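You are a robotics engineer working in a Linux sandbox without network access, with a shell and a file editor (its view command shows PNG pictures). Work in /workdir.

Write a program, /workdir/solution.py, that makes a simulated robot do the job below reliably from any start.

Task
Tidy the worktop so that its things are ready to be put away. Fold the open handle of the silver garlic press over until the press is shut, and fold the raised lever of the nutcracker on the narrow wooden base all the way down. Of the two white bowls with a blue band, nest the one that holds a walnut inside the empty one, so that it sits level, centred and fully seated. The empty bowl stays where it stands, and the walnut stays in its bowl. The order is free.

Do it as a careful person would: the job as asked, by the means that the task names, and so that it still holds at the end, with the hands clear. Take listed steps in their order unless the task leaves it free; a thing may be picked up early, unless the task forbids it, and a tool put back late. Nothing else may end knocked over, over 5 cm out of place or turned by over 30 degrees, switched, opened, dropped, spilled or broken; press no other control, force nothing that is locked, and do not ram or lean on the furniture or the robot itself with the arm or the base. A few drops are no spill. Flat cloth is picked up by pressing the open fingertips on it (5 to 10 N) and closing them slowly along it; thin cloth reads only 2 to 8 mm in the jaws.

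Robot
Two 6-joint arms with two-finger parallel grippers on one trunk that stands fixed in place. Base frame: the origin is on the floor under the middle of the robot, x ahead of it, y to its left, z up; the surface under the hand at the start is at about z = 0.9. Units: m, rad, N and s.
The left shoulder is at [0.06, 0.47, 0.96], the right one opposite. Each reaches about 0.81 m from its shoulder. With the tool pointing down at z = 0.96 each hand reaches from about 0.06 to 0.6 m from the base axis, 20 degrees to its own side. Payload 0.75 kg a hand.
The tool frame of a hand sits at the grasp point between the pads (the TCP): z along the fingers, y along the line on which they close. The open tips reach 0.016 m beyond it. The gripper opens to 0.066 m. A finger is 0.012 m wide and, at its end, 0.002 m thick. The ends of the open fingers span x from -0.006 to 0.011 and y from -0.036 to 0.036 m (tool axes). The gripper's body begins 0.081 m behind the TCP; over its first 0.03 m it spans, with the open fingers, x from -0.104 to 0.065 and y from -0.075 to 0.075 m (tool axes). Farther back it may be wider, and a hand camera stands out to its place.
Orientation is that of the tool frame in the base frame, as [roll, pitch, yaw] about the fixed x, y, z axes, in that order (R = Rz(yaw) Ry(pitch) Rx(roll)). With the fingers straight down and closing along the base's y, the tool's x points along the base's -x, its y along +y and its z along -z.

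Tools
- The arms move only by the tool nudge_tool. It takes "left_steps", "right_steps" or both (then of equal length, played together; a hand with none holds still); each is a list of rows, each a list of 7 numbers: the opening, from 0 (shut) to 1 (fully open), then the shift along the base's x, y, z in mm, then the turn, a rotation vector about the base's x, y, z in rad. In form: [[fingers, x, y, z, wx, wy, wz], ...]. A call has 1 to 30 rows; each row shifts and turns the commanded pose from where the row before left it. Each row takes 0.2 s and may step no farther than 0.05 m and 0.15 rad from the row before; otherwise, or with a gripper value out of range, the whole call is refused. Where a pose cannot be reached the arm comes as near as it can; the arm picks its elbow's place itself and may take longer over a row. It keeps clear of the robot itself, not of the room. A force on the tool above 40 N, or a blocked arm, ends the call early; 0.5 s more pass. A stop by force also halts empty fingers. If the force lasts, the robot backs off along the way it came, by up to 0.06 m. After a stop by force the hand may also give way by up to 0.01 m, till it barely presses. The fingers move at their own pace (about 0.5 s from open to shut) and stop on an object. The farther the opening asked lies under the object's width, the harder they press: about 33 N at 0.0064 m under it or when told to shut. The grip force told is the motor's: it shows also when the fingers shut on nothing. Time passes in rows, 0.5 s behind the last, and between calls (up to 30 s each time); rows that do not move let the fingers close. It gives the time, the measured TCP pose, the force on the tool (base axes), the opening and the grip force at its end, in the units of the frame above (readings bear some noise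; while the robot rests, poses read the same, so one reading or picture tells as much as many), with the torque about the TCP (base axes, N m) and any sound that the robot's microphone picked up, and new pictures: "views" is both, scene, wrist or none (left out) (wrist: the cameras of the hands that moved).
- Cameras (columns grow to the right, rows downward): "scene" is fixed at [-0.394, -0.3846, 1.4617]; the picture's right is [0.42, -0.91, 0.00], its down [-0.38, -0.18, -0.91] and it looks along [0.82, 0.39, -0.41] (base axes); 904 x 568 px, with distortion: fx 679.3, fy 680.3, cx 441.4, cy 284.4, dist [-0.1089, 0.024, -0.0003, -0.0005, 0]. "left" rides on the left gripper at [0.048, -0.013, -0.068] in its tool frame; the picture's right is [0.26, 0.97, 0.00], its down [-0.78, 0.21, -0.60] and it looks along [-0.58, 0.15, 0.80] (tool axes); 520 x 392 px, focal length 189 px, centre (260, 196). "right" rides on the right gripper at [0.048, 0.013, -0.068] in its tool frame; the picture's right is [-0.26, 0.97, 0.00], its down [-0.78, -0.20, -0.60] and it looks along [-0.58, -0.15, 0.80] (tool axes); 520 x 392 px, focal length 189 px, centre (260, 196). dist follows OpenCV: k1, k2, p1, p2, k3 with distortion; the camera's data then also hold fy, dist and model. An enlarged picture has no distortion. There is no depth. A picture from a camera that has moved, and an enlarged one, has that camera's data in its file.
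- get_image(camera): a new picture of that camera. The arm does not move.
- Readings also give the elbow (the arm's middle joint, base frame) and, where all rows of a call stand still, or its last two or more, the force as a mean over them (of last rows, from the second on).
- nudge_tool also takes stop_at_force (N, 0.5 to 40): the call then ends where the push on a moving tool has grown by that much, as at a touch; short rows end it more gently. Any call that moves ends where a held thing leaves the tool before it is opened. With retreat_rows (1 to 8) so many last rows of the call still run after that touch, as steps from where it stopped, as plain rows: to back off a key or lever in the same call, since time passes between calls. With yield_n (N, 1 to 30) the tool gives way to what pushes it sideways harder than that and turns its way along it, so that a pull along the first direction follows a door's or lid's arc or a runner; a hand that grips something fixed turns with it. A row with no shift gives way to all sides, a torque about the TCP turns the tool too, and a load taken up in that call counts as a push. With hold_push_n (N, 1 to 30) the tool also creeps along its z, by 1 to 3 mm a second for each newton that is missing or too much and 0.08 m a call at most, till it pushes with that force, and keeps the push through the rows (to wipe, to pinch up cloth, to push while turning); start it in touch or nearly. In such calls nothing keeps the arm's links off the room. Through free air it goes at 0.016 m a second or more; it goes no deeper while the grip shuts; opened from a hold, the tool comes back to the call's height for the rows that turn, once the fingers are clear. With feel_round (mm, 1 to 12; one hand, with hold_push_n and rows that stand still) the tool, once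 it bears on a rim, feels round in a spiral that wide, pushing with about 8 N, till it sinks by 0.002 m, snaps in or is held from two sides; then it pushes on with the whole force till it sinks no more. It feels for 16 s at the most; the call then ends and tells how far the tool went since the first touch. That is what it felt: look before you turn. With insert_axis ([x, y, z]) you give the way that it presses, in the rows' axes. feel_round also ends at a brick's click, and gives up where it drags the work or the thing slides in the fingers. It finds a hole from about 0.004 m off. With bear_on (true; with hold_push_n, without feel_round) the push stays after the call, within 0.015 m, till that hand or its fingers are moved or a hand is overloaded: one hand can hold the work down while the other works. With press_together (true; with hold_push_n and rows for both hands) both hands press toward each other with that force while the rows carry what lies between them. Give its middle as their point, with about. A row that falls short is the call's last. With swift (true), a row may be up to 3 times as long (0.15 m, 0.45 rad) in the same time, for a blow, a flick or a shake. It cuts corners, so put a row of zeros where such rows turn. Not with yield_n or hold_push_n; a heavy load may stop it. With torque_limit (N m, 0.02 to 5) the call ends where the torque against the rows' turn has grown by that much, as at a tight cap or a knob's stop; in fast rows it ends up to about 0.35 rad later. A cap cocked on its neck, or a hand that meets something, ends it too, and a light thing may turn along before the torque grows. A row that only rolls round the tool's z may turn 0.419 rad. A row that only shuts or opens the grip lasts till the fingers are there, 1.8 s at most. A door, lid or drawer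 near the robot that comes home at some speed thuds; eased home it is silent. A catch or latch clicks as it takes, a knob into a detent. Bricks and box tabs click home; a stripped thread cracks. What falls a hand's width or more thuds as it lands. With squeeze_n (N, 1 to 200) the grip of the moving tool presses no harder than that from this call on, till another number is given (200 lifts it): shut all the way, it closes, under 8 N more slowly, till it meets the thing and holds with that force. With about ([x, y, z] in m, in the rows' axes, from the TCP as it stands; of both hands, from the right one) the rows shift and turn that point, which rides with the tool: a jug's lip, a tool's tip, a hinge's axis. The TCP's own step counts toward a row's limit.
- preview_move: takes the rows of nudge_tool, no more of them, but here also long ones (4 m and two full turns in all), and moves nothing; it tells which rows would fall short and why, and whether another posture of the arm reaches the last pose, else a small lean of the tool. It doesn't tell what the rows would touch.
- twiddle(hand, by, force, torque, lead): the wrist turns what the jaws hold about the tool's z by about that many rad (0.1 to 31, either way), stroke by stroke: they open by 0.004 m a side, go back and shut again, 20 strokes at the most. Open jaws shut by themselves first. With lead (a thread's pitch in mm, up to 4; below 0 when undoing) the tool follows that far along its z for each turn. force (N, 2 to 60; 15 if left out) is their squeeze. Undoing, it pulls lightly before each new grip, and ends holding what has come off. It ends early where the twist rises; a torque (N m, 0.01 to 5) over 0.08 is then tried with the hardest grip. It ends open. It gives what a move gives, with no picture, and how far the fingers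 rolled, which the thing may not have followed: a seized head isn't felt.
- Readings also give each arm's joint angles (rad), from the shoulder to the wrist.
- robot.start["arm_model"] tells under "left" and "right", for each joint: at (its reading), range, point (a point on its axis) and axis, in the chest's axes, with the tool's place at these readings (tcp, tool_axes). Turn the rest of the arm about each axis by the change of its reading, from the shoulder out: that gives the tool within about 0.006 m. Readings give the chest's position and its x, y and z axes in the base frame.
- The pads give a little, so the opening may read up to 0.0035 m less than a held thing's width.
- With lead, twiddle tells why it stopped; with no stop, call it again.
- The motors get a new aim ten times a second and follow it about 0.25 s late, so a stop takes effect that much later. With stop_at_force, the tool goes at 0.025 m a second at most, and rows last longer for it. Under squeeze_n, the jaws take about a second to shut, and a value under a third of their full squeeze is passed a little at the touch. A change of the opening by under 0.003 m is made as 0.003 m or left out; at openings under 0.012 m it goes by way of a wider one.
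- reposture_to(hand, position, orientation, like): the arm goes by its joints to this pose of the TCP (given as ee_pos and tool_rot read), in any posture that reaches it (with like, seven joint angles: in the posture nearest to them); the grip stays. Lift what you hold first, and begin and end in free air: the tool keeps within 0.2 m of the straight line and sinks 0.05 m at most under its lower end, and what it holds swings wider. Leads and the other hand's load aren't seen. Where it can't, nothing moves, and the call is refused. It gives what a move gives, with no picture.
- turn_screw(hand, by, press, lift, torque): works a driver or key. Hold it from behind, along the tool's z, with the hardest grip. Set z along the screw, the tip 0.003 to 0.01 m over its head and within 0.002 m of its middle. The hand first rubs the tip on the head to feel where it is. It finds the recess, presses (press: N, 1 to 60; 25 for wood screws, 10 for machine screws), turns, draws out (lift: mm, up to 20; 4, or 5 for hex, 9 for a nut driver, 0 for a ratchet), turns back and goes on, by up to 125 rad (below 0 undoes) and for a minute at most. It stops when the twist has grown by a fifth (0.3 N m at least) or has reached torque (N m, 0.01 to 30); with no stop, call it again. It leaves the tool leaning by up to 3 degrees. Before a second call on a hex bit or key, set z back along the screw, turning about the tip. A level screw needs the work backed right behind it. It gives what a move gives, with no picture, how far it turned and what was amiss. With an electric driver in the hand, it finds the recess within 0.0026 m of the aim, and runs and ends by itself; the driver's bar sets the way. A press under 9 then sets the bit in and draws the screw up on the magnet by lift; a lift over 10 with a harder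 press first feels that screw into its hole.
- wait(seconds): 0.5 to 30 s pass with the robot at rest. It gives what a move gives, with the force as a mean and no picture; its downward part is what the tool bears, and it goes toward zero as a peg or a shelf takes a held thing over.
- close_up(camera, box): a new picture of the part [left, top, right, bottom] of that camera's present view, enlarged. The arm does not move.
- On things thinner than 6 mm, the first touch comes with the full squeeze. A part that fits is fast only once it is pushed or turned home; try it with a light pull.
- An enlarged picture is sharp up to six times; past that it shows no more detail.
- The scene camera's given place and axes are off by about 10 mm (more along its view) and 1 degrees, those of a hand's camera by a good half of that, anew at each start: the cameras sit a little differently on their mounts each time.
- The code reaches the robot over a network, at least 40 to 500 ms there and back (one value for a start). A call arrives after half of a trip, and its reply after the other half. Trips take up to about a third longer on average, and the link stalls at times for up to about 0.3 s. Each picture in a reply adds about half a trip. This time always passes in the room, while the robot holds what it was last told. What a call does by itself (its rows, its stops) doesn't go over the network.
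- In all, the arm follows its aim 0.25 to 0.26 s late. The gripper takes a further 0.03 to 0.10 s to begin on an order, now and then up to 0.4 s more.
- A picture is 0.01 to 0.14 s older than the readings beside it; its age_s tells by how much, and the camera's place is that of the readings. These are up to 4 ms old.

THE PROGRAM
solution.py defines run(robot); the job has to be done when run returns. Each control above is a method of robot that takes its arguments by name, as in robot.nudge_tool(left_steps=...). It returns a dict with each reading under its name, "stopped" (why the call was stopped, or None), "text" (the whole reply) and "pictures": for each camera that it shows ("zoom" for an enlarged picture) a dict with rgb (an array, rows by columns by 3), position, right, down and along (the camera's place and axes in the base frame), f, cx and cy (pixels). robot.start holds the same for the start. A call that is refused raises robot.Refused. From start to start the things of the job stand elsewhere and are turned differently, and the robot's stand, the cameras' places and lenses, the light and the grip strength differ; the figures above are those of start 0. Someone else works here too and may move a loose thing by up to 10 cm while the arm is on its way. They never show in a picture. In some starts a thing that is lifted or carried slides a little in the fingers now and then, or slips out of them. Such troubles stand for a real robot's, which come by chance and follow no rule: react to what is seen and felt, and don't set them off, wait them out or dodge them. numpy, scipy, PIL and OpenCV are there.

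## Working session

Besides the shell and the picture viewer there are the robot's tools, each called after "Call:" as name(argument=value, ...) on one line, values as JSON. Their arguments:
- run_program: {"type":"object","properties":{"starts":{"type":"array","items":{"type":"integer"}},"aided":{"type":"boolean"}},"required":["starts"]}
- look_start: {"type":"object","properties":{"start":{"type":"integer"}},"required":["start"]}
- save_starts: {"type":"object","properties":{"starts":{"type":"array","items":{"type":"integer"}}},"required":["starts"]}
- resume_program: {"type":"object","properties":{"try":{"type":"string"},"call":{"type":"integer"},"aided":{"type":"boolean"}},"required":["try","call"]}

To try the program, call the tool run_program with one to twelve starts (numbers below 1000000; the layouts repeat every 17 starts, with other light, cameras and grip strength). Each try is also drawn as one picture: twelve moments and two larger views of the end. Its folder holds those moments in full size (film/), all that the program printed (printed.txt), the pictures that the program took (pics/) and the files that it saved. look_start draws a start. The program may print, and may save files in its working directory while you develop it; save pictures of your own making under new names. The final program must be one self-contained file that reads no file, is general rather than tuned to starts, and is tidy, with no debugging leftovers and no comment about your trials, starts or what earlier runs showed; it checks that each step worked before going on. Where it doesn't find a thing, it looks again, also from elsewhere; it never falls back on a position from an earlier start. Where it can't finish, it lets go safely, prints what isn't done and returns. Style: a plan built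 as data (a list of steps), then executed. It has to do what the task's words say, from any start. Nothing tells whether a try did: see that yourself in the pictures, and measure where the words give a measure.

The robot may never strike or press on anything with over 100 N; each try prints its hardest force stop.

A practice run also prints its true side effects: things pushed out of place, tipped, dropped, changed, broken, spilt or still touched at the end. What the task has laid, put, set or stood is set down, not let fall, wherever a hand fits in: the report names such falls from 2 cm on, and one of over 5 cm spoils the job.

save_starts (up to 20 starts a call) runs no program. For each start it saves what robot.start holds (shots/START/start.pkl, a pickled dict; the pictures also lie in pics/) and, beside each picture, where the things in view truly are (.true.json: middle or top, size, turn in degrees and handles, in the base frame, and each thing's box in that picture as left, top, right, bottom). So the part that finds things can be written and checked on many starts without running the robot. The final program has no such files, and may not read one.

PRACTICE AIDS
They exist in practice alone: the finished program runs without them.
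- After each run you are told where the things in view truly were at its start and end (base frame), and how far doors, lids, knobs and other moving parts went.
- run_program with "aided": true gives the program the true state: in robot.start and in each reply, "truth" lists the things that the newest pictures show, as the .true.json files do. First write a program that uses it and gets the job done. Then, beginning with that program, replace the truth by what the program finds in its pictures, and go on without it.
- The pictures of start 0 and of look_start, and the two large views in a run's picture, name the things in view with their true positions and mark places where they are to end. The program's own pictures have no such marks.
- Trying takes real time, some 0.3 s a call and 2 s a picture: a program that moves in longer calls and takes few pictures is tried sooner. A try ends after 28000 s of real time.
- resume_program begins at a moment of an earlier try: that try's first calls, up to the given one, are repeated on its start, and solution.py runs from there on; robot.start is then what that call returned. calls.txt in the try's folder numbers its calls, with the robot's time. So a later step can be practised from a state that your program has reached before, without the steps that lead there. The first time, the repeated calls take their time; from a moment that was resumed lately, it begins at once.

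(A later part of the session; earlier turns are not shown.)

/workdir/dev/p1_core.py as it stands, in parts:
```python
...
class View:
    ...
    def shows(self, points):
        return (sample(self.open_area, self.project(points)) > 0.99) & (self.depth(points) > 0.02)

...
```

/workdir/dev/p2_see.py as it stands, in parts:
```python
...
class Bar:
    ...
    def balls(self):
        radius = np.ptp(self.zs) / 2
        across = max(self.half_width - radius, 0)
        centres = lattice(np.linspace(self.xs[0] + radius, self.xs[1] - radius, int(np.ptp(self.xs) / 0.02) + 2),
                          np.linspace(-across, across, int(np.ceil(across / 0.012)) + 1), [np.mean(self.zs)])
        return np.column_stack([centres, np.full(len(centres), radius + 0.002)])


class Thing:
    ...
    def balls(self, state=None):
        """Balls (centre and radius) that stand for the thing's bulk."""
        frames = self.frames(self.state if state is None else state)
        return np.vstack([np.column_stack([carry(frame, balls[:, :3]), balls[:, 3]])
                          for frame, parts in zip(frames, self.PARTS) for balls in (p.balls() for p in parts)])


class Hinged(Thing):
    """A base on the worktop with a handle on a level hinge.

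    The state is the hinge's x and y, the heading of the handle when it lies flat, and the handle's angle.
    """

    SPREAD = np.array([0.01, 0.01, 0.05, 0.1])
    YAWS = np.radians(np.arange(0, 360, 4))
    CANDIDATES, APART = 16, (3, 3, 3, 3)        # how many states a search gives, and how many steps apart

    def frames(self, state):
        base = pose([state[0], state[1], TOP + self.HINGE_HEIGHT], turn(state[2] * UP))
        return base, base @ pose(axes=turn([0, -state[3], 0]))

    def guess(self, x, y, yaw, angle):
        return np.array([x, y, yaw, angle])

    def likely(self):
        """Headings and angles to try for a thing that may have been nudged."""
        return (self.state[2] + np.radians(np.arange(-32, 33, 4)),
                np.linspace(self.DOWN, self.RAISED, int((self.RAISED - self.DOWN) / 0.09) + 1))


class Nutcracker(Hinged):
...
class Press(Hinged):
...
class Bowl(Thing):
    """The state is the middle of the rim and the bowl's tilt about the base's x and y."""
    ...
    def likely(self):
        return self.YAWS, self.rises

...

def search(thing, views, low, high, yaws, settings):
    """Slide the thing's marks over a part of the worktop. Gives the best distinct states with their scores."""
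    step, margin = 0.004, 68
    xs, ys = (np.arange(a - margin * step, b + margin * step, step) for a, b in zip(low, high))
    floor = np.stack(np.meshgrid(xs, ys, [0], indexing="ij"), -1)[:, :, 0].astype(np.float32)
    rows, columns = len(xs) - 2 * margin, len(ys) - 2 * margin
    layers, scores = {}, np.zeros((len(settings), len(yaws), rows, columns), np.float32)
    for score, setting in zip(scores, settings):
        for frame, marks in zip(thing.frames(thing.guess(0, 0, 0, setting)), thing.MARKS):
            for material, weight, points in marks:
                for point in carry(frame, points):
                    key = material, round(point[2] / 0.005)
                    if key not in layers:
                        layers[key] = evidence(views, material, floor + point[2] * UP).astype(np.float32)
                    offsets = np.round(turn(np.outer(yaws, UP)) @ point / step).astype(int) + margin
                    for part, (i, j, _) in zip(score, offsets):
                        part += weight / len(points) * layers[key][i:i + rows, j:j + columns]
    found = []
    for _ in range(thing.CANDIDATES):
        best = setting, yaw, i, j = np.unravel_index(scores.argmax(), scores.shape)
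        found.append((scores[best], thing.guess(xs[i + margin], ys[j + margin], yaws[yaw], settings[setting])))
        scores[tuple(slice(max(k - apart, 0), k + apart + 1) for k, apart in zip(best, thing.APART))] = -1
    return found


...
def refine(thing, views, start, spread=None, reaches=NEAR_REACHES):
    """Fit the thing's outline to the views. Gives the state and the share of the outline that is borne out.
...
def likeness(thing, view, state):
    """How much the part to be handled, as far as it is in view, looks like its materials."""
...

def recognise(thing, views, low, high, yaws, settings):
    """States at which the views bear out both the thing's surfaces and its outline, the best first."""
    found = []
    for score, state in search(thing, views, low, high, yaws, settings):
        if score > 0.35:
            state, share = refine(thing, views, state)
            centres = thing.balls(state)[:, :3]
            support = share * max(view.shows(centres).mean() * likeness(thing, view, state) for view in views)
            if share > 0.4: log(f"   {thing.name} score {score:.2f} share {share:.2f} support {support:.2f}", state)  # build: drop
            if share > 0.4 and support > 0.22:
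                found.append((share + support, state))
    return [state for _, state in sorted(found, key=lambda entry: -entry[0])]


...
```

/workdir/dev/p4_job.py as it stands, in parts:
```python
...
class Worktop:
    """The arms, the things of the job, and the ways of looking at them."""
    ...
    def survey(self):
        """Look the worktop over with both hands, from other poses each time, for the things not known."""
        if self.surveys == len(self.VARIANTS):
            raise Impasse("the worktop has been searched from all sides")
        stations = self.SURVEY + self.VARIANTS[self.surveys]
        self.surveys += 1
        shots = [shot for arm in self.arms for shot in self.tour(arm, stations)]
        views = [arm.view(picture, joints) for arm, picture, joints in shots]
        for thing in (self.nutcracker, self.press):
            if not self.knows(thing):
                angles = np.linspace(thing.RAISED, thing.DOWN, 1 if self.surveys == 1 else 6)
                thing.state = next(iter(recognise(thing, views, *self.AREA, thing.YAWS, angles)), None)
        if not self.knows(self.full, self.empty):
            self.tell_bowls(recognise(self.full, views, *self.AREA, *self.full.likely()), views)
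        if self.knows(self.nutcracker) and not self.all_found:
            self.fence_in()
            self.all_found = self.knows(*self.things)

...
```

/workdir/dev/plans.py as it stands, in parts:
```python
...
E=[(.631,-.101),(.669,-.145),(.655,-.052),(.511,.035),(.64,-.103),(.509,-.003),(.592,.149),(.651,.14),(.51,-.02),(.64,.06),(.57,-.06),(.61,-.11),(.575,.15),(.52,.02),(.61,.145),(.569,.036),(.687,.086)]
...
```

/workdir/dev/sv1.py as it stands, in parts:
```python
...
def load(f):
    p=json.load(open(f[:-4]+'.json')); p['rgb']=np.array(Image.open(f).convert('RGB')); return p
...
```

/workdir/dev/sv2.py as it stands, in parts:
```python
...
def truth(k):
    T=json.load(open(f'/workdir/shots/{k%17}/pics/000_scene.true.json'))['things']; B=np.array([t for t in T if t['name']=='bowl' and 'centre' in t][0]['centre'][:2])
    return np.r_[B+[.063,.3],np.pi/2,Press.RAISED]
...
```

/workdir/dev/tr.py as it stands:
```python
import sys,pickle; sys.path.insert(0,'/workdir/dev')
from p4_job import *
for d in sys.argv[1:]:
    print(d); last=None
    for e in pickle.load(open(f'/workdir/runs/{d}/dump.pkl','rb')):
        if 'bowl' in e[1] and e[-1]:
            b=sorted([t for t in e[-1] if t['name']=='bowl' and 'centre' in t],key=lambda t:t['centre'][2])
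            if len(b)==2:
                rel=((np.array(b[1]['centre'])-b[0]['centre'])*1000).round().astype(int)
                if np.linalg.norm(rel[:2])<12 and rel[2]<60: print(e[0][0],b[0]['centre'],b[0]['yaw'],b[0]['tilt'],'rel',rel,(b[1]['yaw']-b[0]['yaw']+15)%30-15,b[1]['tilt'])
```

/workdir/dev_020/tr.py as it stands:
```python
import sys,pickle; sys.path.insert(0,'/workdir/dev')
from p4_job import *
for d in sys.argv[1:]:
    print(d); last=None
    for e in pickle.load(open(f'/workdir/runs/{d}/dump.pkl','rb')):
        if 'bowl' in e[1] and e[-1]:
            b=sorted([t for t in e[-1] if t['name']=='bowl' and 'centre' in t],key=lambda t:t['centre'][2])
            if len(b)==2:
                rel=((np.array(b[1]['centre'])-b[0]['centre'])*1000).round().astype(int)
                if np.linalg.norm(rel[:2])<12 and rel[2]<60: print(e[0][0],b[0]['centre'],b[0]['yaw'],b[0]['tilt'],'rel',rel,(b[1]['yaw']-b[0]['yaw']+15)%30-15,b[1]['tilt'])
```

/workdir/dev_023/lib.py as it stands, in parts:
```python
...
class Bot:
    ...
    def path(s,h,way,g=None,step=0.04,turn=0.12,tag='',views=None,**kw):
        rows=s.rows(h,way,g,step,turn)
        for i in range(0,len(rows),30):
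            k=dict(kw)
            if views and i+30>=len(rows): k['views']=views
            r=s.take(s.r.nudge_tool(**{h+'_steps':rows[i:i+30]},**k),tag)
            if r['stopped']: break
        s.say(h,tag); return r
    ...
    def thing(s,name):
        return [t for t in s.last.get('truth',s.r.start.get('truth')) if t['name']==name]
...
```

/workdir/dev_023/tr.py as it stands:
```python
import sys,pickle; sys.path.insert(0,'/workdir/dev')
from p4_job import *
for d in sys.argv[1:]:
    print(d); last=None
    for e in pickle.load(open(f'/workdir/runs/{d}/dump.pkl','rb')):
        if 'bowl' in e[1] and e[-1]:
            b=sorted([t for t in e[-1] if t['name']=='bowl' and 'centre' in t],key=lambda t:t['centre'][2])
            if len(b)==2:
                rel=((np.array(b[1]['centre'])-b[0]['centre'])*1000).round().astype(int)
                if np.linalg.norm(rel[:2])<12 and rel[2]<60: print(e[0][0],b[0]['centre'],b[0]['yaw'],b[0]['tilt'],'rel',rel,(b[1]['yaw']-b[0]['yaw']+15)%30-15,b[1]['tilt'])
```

```bash
cd /workdir; python3 - <<'EOF'
p='dev/p2_see.py'; s=open(p).read()
s=s.replace("    CANDIDATES, APART = 16, (3, 3, 3, 3)        # how many states a search gives, and how many steps apart\n",
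            "    CANDIDATES, APART = 16, (3, 3, 3, 3)        # how many states a close search gives, and how many steps apart\n")
s=s.replace('''def search(thing, views, low, high, yaws, settings):
    """Slide the thing's marks over a part of the worktop. Gives the best distinct states with their scores."""
''','''def search(thing, views, low, high, yaws, settings, wide):
    """Slide the thing's marks over a part of the worktop. Gives the best distinct states with their scores.

    A wide search meets more look-alikes, so it gives more states, and farther apart.
    """
''')
s=s.replace('''    found = []
    for _ in range(thing.CANDIDATES):
''','''    found, spacing = [], np.maximum(thing.APART, (0, 8, 20, 20)) if wide else thing.APART
    for _ in range(thing.CANDIDATES * (2 if wide else 1)):
''')
s=s.replace("for k, apart in zip(best, thing.APART))] = -1","for k, apart in zip(best, spacing))] = -1")
s=s.replace('''def recognise(thing, views, low, high, yaws, settings):''','''def recognise(thing, views, low, high, yaws, settings, wide=False):''')
s=s.replace("search(thing, views, low, high, yaws, settings):\n        if score","search(thing, views, low, high, yaws, settings, wide):\n        if score")
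s=s.replace("            if share > 0.4 and support > 0.22:","            if share > (0.48 if wide else 0.4) and support > 0.22:")
open(p,'w').write(s)
p='dev/p4_job.py'; s=open(p).read()
s=s.replace("recognise(thing, views, *self.AREA, thing.YAWS, angles)), None)","recognise(thing, views, *self.AREA, thing.YAWS, angles, wide=True)), None)")
s=s.replace("recognise(self.full, views, *self.AREA, *self.full.likely()), views)","recognise(self.full, views, *self.AREA, *self.full.likely(), wide=True), views)")
open(p,'w').write(s)
EOF
cat > dev/sv4.py <<'EOF'
import sys,time; sys.path.insert(0,'/workdir/dev')
from sv2 import *
from plans import E
def one(f):
    k=int(f.split('/')[-1][:-4]); views=pickle.load(open(f,'rb')); P=truth(k); B=P[:2]-[.063,.3]; out=[]; t=time.process_time()
    for th,Ts,sets in [(Nutcracker(),[np.r_[B+[.306,-.065],np.pi,Nutcracker.RAISED]],[Nutcracker.RAISED]),(Press(),[P],[Press.RAISED]),(Bowl('b',[0,.018]),[np.r_[B,.971,0,0],np.r_[E[k%17],.971,0,0]],[0,.018])]:
        R=[]
        for rank,(score,st) in enumerate(search(th,views,*Worktop.AREA,th.YAWS,sets,True)):
            if score>.35:
                s,share=refine(th,views,st); c=th.balls(s)[:,:3]; sup=share*max(v.shows(c).mean()*likeness(th,v,s) for v in views)
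                R.append((share,sup,rank,[np.linalg.norm(th.balls(s)-th.balls(T),axis=1).mean() for T in Ts]))
        for j in range(len(Ts)):
            g=max([r for r in R if r[3][j]<.03],default=None); out.append('%.2f/%.2f#%d,%.0fmm'%(*g[:3],g[3][j]*1000) if g else 'NONE')
        b=max([r for r in R if min(r[3])>=.03],default=None); out.append(('[%.2f/%.2f,%.0f]'%(*b[:2],min(b[3])*1000) if b else '[-]')+' |')
    return f'{k} '+' '.join(out)+' %.0fs'%(time.process_time()-t)
if __name__=='__main__':
    for l in Pool(2).imap(one,sorted(glob.glob('/tmp/sv/*.pkl'))): print(l,flush=True)
EOF
OMP_NUM_THREADS=1 timeout 570 python3 dev/sv4.py
```

```text
136 0.78/0.63#0,3mm [0.30/0.22,144] | 0.82/0.74#0,5mm [0.24/0.21,158] | 0.89/0.37#1,3mm 0.93/0.52#0,4mm [0.09/0.03,190] | 16s
137 0.63/0.52#0,4mm [0.22/0.04,827] | 0.83/0.62#0,0mm [0.26/0.06,215] | 0.92/0.44#1,1mm 0.92/0.45#0,3mm [0.03/0.01,261] | 20s
138 0.75/0.62#0,8mm [0.23/0.16,99] | 0.83/0.60#0,6mm [0.39/0.26,173] | 0.97/0.50#1,6mm 0.97/0.51#0,3mm [0.05/0.02,198] | 21s
140 0.64/0.53#0,2mm [0.22/0.05,853] | 0.85/0.70#0,1mm [0.30/0.09,359] | 0.98/0.56#1,1mm 0.98/0.56#0,2mm [0.17/0.05,819] | 21s
144 0.80/0.64#0,3mm [0.32/0.19,144] | 0.82/0.65#3,3mm [0.35/0.04,353] | 0.96/0.48#1,2mm 0.96/0.53#0,1mm [-] | 20s
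145 0.84/0.60#0,10mm [0.17/0.05,66] | 0.79/0.69#0,7mm [0.40/0.33,147] | 0.93/0.49#1,9mm 0.95/0.56#0,2mm [0.12/0.03,144] | 19s
146 0.70/0.58#0,3mm [0.24/0.05,797] | 0.69/0.50#2,4mm [0.34/0.11,352] | 0.92/0.38#1,4mm 0.80/0.42#0,1mm [-] | 21s
147 0.73/0.60#0,2mm [0.36/0.27,106] | 0.79/0.54#2,2mm [0.34/0.24,151] | 0.96/0.43#1,2mm 0.96/0.54#0,16mm [0.08/0.02,171] | 22s
148 0.81/0.67#0,11mm [0.32/0.20,145] | 0.86/0.69#2,13mm [0.39/0.30,394] | 0.97/0.50#1,7mm 0.97/0.56#0,25mm [0.13/0.04,132] | 21s
149 0.81/0.64#0,4mm [0.28/0.18,105] | 0.81/0.62#5,1mm [0.43/0.29,146] | 0.97/0.41#1,4mm 0.97/0.55#0,10mm [0.08/0.01,94] | 18s
150 0.77/0.64#0,4mm [0.30/0.19,106] | 0.84/0.62#2,4mm [0.36/0.24,147] | 0.97/0.44#1,2mm 0.97/0.57#0,10mm [0.08/0.03,172] | 15s
151 0.81/0.68#0,5mm [0.39/0.27,146] | 0.83/0.63#4,3mm [0.35/0.10,256] | 0.96/0.40#1,3mm 0.98/0.55#0,2mm [-] | 19s
152 0.84/0.67#0,9mm [0.24/0.18,38] | 0.83/0.61#3,10mm [0.38/0.03,207] | 0.93/0.49#1,7mm 0.95/0.52#0,4mm [0.06/0.02,148] | 21s
153 0.78/0.64#0,2mm [0.25/0.18,142] | 0.82/0.75#0,4mm [0.28/0.03,210] | 0.90/0.37#1,2mm 0.97/0.55#0,3mm [0.09/0.02,188] | 22s
154 0.64/0.51#0,3mm [0.27/0.19,58] | 0.80/0.58#0,1mm [0.32/0.17,144] | 0.90/0.41#1,1mm 0.89/0.41#0,4mm [-] | 18s
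155 0.78/0.65#0,8mm [0.19/0.03,65] | 0.76/0.55#1,6mm [0.37/0.21,168] | 0.97/0.40#1,7mm 0.91/0.50#0,2mm [0.06/0.02,186] | 22s
157 0.68/0.57#0,5mm [0.18/0.04,160] | 0.82/0.54#0,3mm [0.30/0.07,370] | 0.98/0.43#1,3mm 0.95/0.53#0,2mm [0.06/0.02,205] | 21s
158 0.76/0.63#0,9mm [0.28/0.17,145] | 0.81/0.65#4,9mm [0.37/0.24,147] | 0.97/0.42#1,6mm 0.92/0.51#0,3mm [-] | 22s
160 0.76/0.61#0,7mm [0.22/0.13,74] | 0.83/0.64#0,9mm [0.38/0.30,179] | 0.97/0.49#1,5mm 0.92/0.50#0,4mm [0.04/0.01,179] | 21s
161 0.79/0.66#0,1mm [0.30/0.21,108] | 0.87/0.63#3,2mm [0.36/0.26,150] | 0.97/0.53#1,1mm 0.96/0.53#0,4mm [0.10/0.03,321] | 19s
162 0.82/0.60#0,9mm [0.28/0.08,843] | 0.77/0.66#0,7mm [0.43/0.17,331] | 0.93/0.49#1,8mm 0.96/0.53#0,1mm [0.14/0.04,144] | 20s
164 0.72/0.59#0,2mm [0.29/0.20,144] | 0.82/0.60#1,2mm [0.41/0.25,86] | 0.95/0.53#1,1mm 0.96/0.54#0,16mm [0.05/0.02,177] | 21s
165 0.82/0.67#0,9mm [0.27/0.06,849] | 0.81/0.71#3,10mm [0.34/0.28,148] | 0.96/0.49#1,6mm 0.96/0.52#0,22mm [0.08/0.03,138] | 19s
166 0.78/0.64#0,3mm [0.27/0.14,105] | 0.84/0.69#6,1mm [0.31/0.27,592] | 0.95/0.47#1,3mm 0.97/0.55#0,10mm [0.05/0.01,151] | 20s
167 0.82/0.69#0,5mm [0.30/0.17,138] | 0.83/0.60#2,4mm [0.28/0.04,404] | 0.96/0.44#1,3mm 0.98/0.57#0,10mm [-] | 20s
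168 0.73/0.60#0,3mm [0.25/0.16,139] | 0.84/0.67#1,3mm [0.34/0.30,385] | 0.97/0.44#1,2mm 0.97/0.54#0,5mm [0.11/0.03,157] | 20s
172 0.75/0.63#0,10mm [0.21/0.14,84] | 0.85/0.63#0,8mm [0.37/0.19,359] | 0.96/0.46#1,7mm 0.96/0.54#0,3mm [0.08/0.03,184] | 20s
173 0.77/0.63#0,6mm [0.33/0.22,145] | 0.84/0.56#1,5mm [0.35/0.24,150] | 0.98/0.48#1,4mm 0.96/0.53#0,1mm [0.06/0.02,161] | 18s
174 0.68/0.56#0,4mm [0.19/0.04,831] | 0.81/0.61#0,4mm [0.32/0.05,369] | 0.98/0.49#1,2mm 0.97/0.55#0,2mm [0.13/0.04,164] | 19s
175 0.78/0.64#0,9mm [0.30/0.16,146] | 0.84/0.67#3,9mm [0.34/0.19,155] | 0.97/0.43#1,6mm 0.92/0.50#0,3mm [0.09/0.03,143] | 18s
176 0.80/0.66#0,9mm [0.23/0.06,828] | 0.75/0.63#0,11mm [0.35/0.26,158] | 0.98/0.42#1,6mm 0.98/0.56#0,1mm [0.09/0.03,182] | 16s
177 0.78/0.66#0,5mm [0.18/0.15,73] | 0.81/0.67#1,7mm [0.34/0.24,145] | 0.96/0.42#1,4mm 0.93/0.52#0,7mm [0.02/0.01,180] | 20s
178 0.78/0.63#0,2mm [0.29/0.19,142] | 0.80/0.62#9,1mm [0.30/0.24,340] | 0.92/0.49#1,2mm 0.98/0.54#0,2mm [-] | 22s
180 0.65/0.55#0,8mm [0.25/0.03,895] | 0.76/0.58#7,8mm [0.32/0.20,356] | 0.96/0.46#1,6mm 0.84/0.46#0,4mm [-] | 19s
183 0.79/0.63#0,5mm [0.35/0.22,145] | 0.85/0.70#5,1mm [0.35/0.22,161] | 0.97/0.53#1,4mm 0.96/0.53#0,11mm [-] | 20s
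185 0.80/0.66#0,8mm [0.23/0.05,854] | 0.85/0.70#1,5mm [0.35/0.32,605] | 0.98/0.43#1,5mm 0.97/0.55#0,4mm [0.06/0.02,157] | 19s
```

```bash
cd /workdir; sed -i 's/share > (0.48 if wide else 0.4)/share > (0.5 if wide else 0.4)/' dev/p2_see.py; sed -n '/width/,$p' runs/028_start185/log.txt | cut -c1-150 | head -75; python3 dev/tr.py runs/028_start185 2>&1 | cut -c1-150 | tail -25
```

```text
[306s #139] width 0.0059
[313s #142] STOPPED stopped in row 15 (left hand): the held thing left the tool; the commanded pose is now the measured one
[320s #146] SETBACK stopped in row 15 (left hand): the held thing left the tool; the commanded pose is now the measured one
[330s #150]    bowl with the walnut score 0.80 share 0.98 support 0.48 [ 0.573  0.038  0.971  0.014 -0.009]
[330s #150]    bowl with the walnut score 0.65 share 0.92 support 0.40 [ 0.438 -0.095  0.971  0.     0.   ]
[330s #150] left [array([0.828, 0.047, 0.033, 0.047]), array([81.,  0.])]
[347s #155]    empty [0.572 0.036 0.972] 0.99 rel [-133.703 -130.8     -0.787] [0.003 0.019]
[347s #156] confirm bowl with the walnut share 0.40 moved 0.4
[353s #160] confirm bowl with the walnut share 0.43 moved 0.6
[357s #163] width 0.0042
[363s #167]    empty [0.571 0.036 0.972] 0.99 rel [-112.987 -117.517   52.542] [0.023 0.056]
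[369s #169] watch [-5.694  3.709 -3.227] 0.98 w 0.0044
[369s #169]    empty [0.571 0.035 0.972] 0.96 rel [-8.224  6.867 74.722] [ 2.367 -0.073]
[372s #170] FAULT drop 0.035 79.00804137631064
[379s #175] SETBACK forced drop
[388s #179]    bowl with the walnut score 0.64 share 0.83 support 0.40 [ 0.582  0.134  0.971 -0.001 -0.002]
[388s #179] left [array([0.562, 0.042, 0.042, 0.046]), array([92.,  0.])]
[400s #183]    empty [0.571 0.035 0.972] 0.00 rel [10.376 98.585 -1.68 ] [-0.03  -0.115]
[400s #183] SETBACK the empty bowl no longer shows where it was
[449s #208]    bowl with the walnut score 0.53 share 0.73 support 0.36 [ 0.582  0.135  0.971  0.001 -0.002]
[449s #208]    walnut [0.582 0.135 0.971] 0.4193731
[449s #208] SETBACK the empty bowl is not to be seen
[499s #232]    bowl with the walnut score 0.52 share 0.71 support 0.33 [ 0.582  0.134  0.971  0.001 -0.006]
[499s #232]    walnut [0.582 0.134 0.971] 0.37681353
[499s #232] SETBACK the empty bowl is not to be seen
[499s #232]    walnut [0.582 0.134 0.971] 0.5502851
[551s #256]    bowl with the walnut score 0.56 share 0.77 support 0.38 [ 0.583  0.134  0.97   0.    -0.007]
[551s #256]    bowl with the walnut score 0.38 share 0.56 support 0.23 [ 0.553 -0.009  0.987  0.313 -0.126]
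[559s #258]    bowl with the walnut score 0.42 share 0.47 support 0.21 [ 0.57   0.087  0.992 -0.083 -0.08 ]
[559s #258]    lodged 0.48 0.28 [ 0.548 -0.026  1.006  0.414 -0.513]
[565s #260]    bowl with the walnut score 0.57 share 0.47 support 0.23 [ 0.571  0.107  0.981 -0.027  0.006]
[565s #260] stack [0.575 0.118 0.978] rise 5.6 share 0.42 [-1.978 -6.481]
[565s #260] SETBACK the one bowl does not show centred in the other
[578s #263]    bowl with the walnut score 0.75 share 0.93 support 0.47 [ 0.581  0.134  0.97  -0.006 -0.002]
[578s #263] left [array([0.742, 0.042, 0.033, 0.046]), array([51., 30.])]
[591s #267]    empty [0.56  0.001 0.977] 0.17 rel [ 21.776 132.378  -6.555] [-0.37 -0.12]
[591s #267] SETBACK the empty bowl no longer shows where it was
[591s #267] SETBACK the worktop has been searched from all sides
[605s #269] cpu 73.758125834
runs/028_start185
Traceback (most recent call last):
  File "/workdir/dev/tr.py", line 5, in <module>
    for e in pickle.load(open(f'/workdir/runs/{d}/dump.pkl','rb')):
                         ~~~~^^^^^^^^^^^^^^^^^^^^^^^^^^^^^^^^^^^^
FileNotFoundError: [Errno 2] No such file or directory: '/workdir/runs/runs/028_start185/dump.pkl'
```

View /workdir/runs/028_start185/film.png

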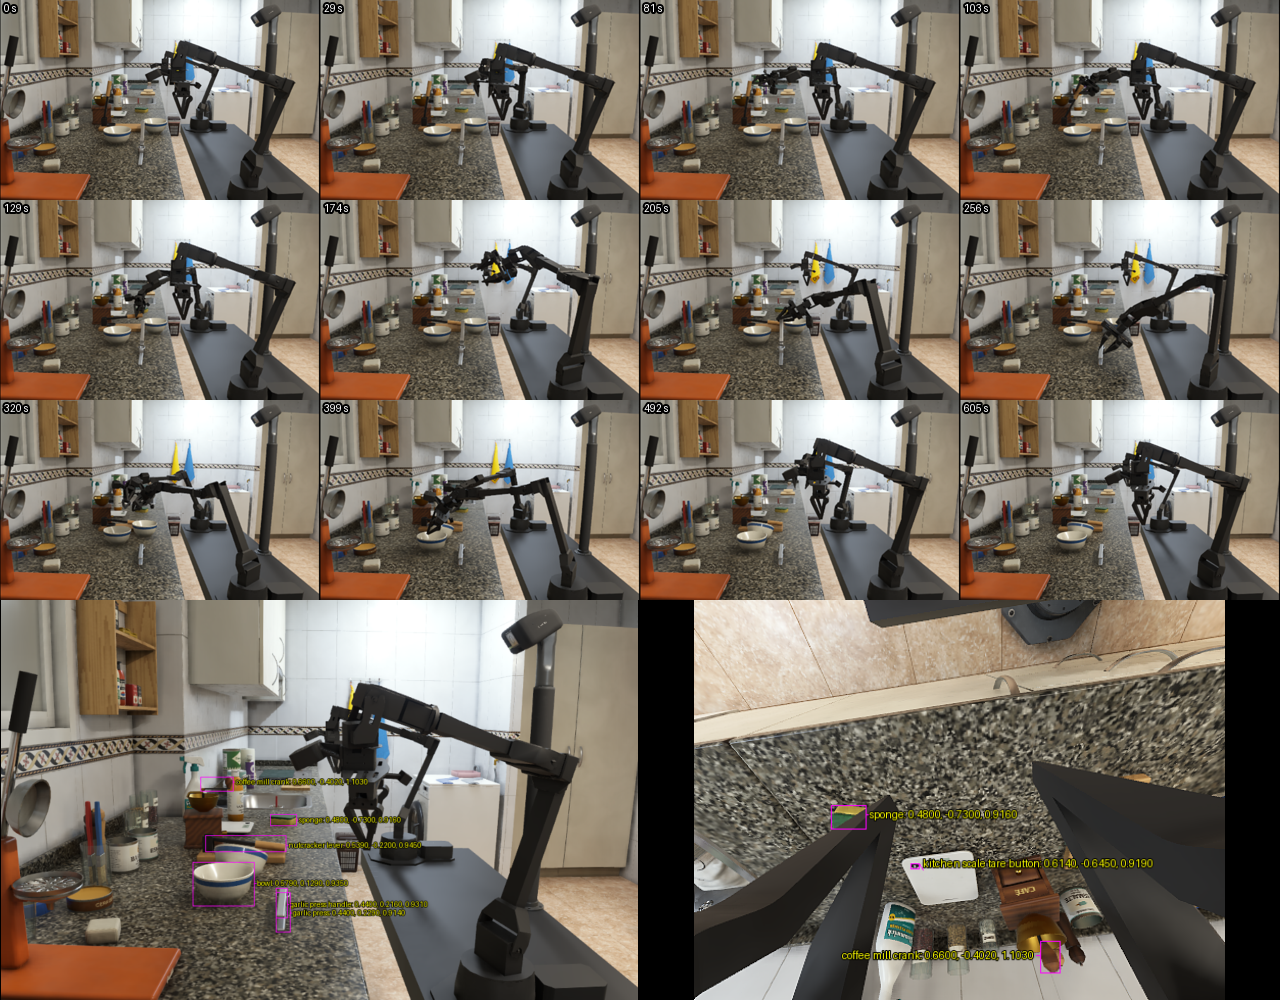

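```bash
cd /workdir && python3 dev/build.py && wc -l dev/sol.py && awk 'length>120{print FILENAME": "FNR": "length}' dev/sol.py; grep -n -i -E "truth|dump|log\(|INFO|debug|pickle|open\(|imwrite|trial|start [0-9]" dev/sol.py | head -20; cat dev/build.py
```

```text
1562 lines
1562 dev/sol.py
150:        across, down = np.gradient(np.log(self.grey + 12))
401:    logs = np.log(greys / np.median(greys, (1, 2), keepdims=True) + 0.1)
import re
text=''.join(l for p in ('p1_core','p2_see','p3_move','p4_job') for l in open(f'/workdir/dev/{p}.py') if '# build: drop' not in l)
text=re.sub(r'\n{4,}','\n\n\n',text).rstrip()+'\n'
open('/workdir/dev/sol.py','w').write(text)
print(len(text.splitlines()),'lines')
```

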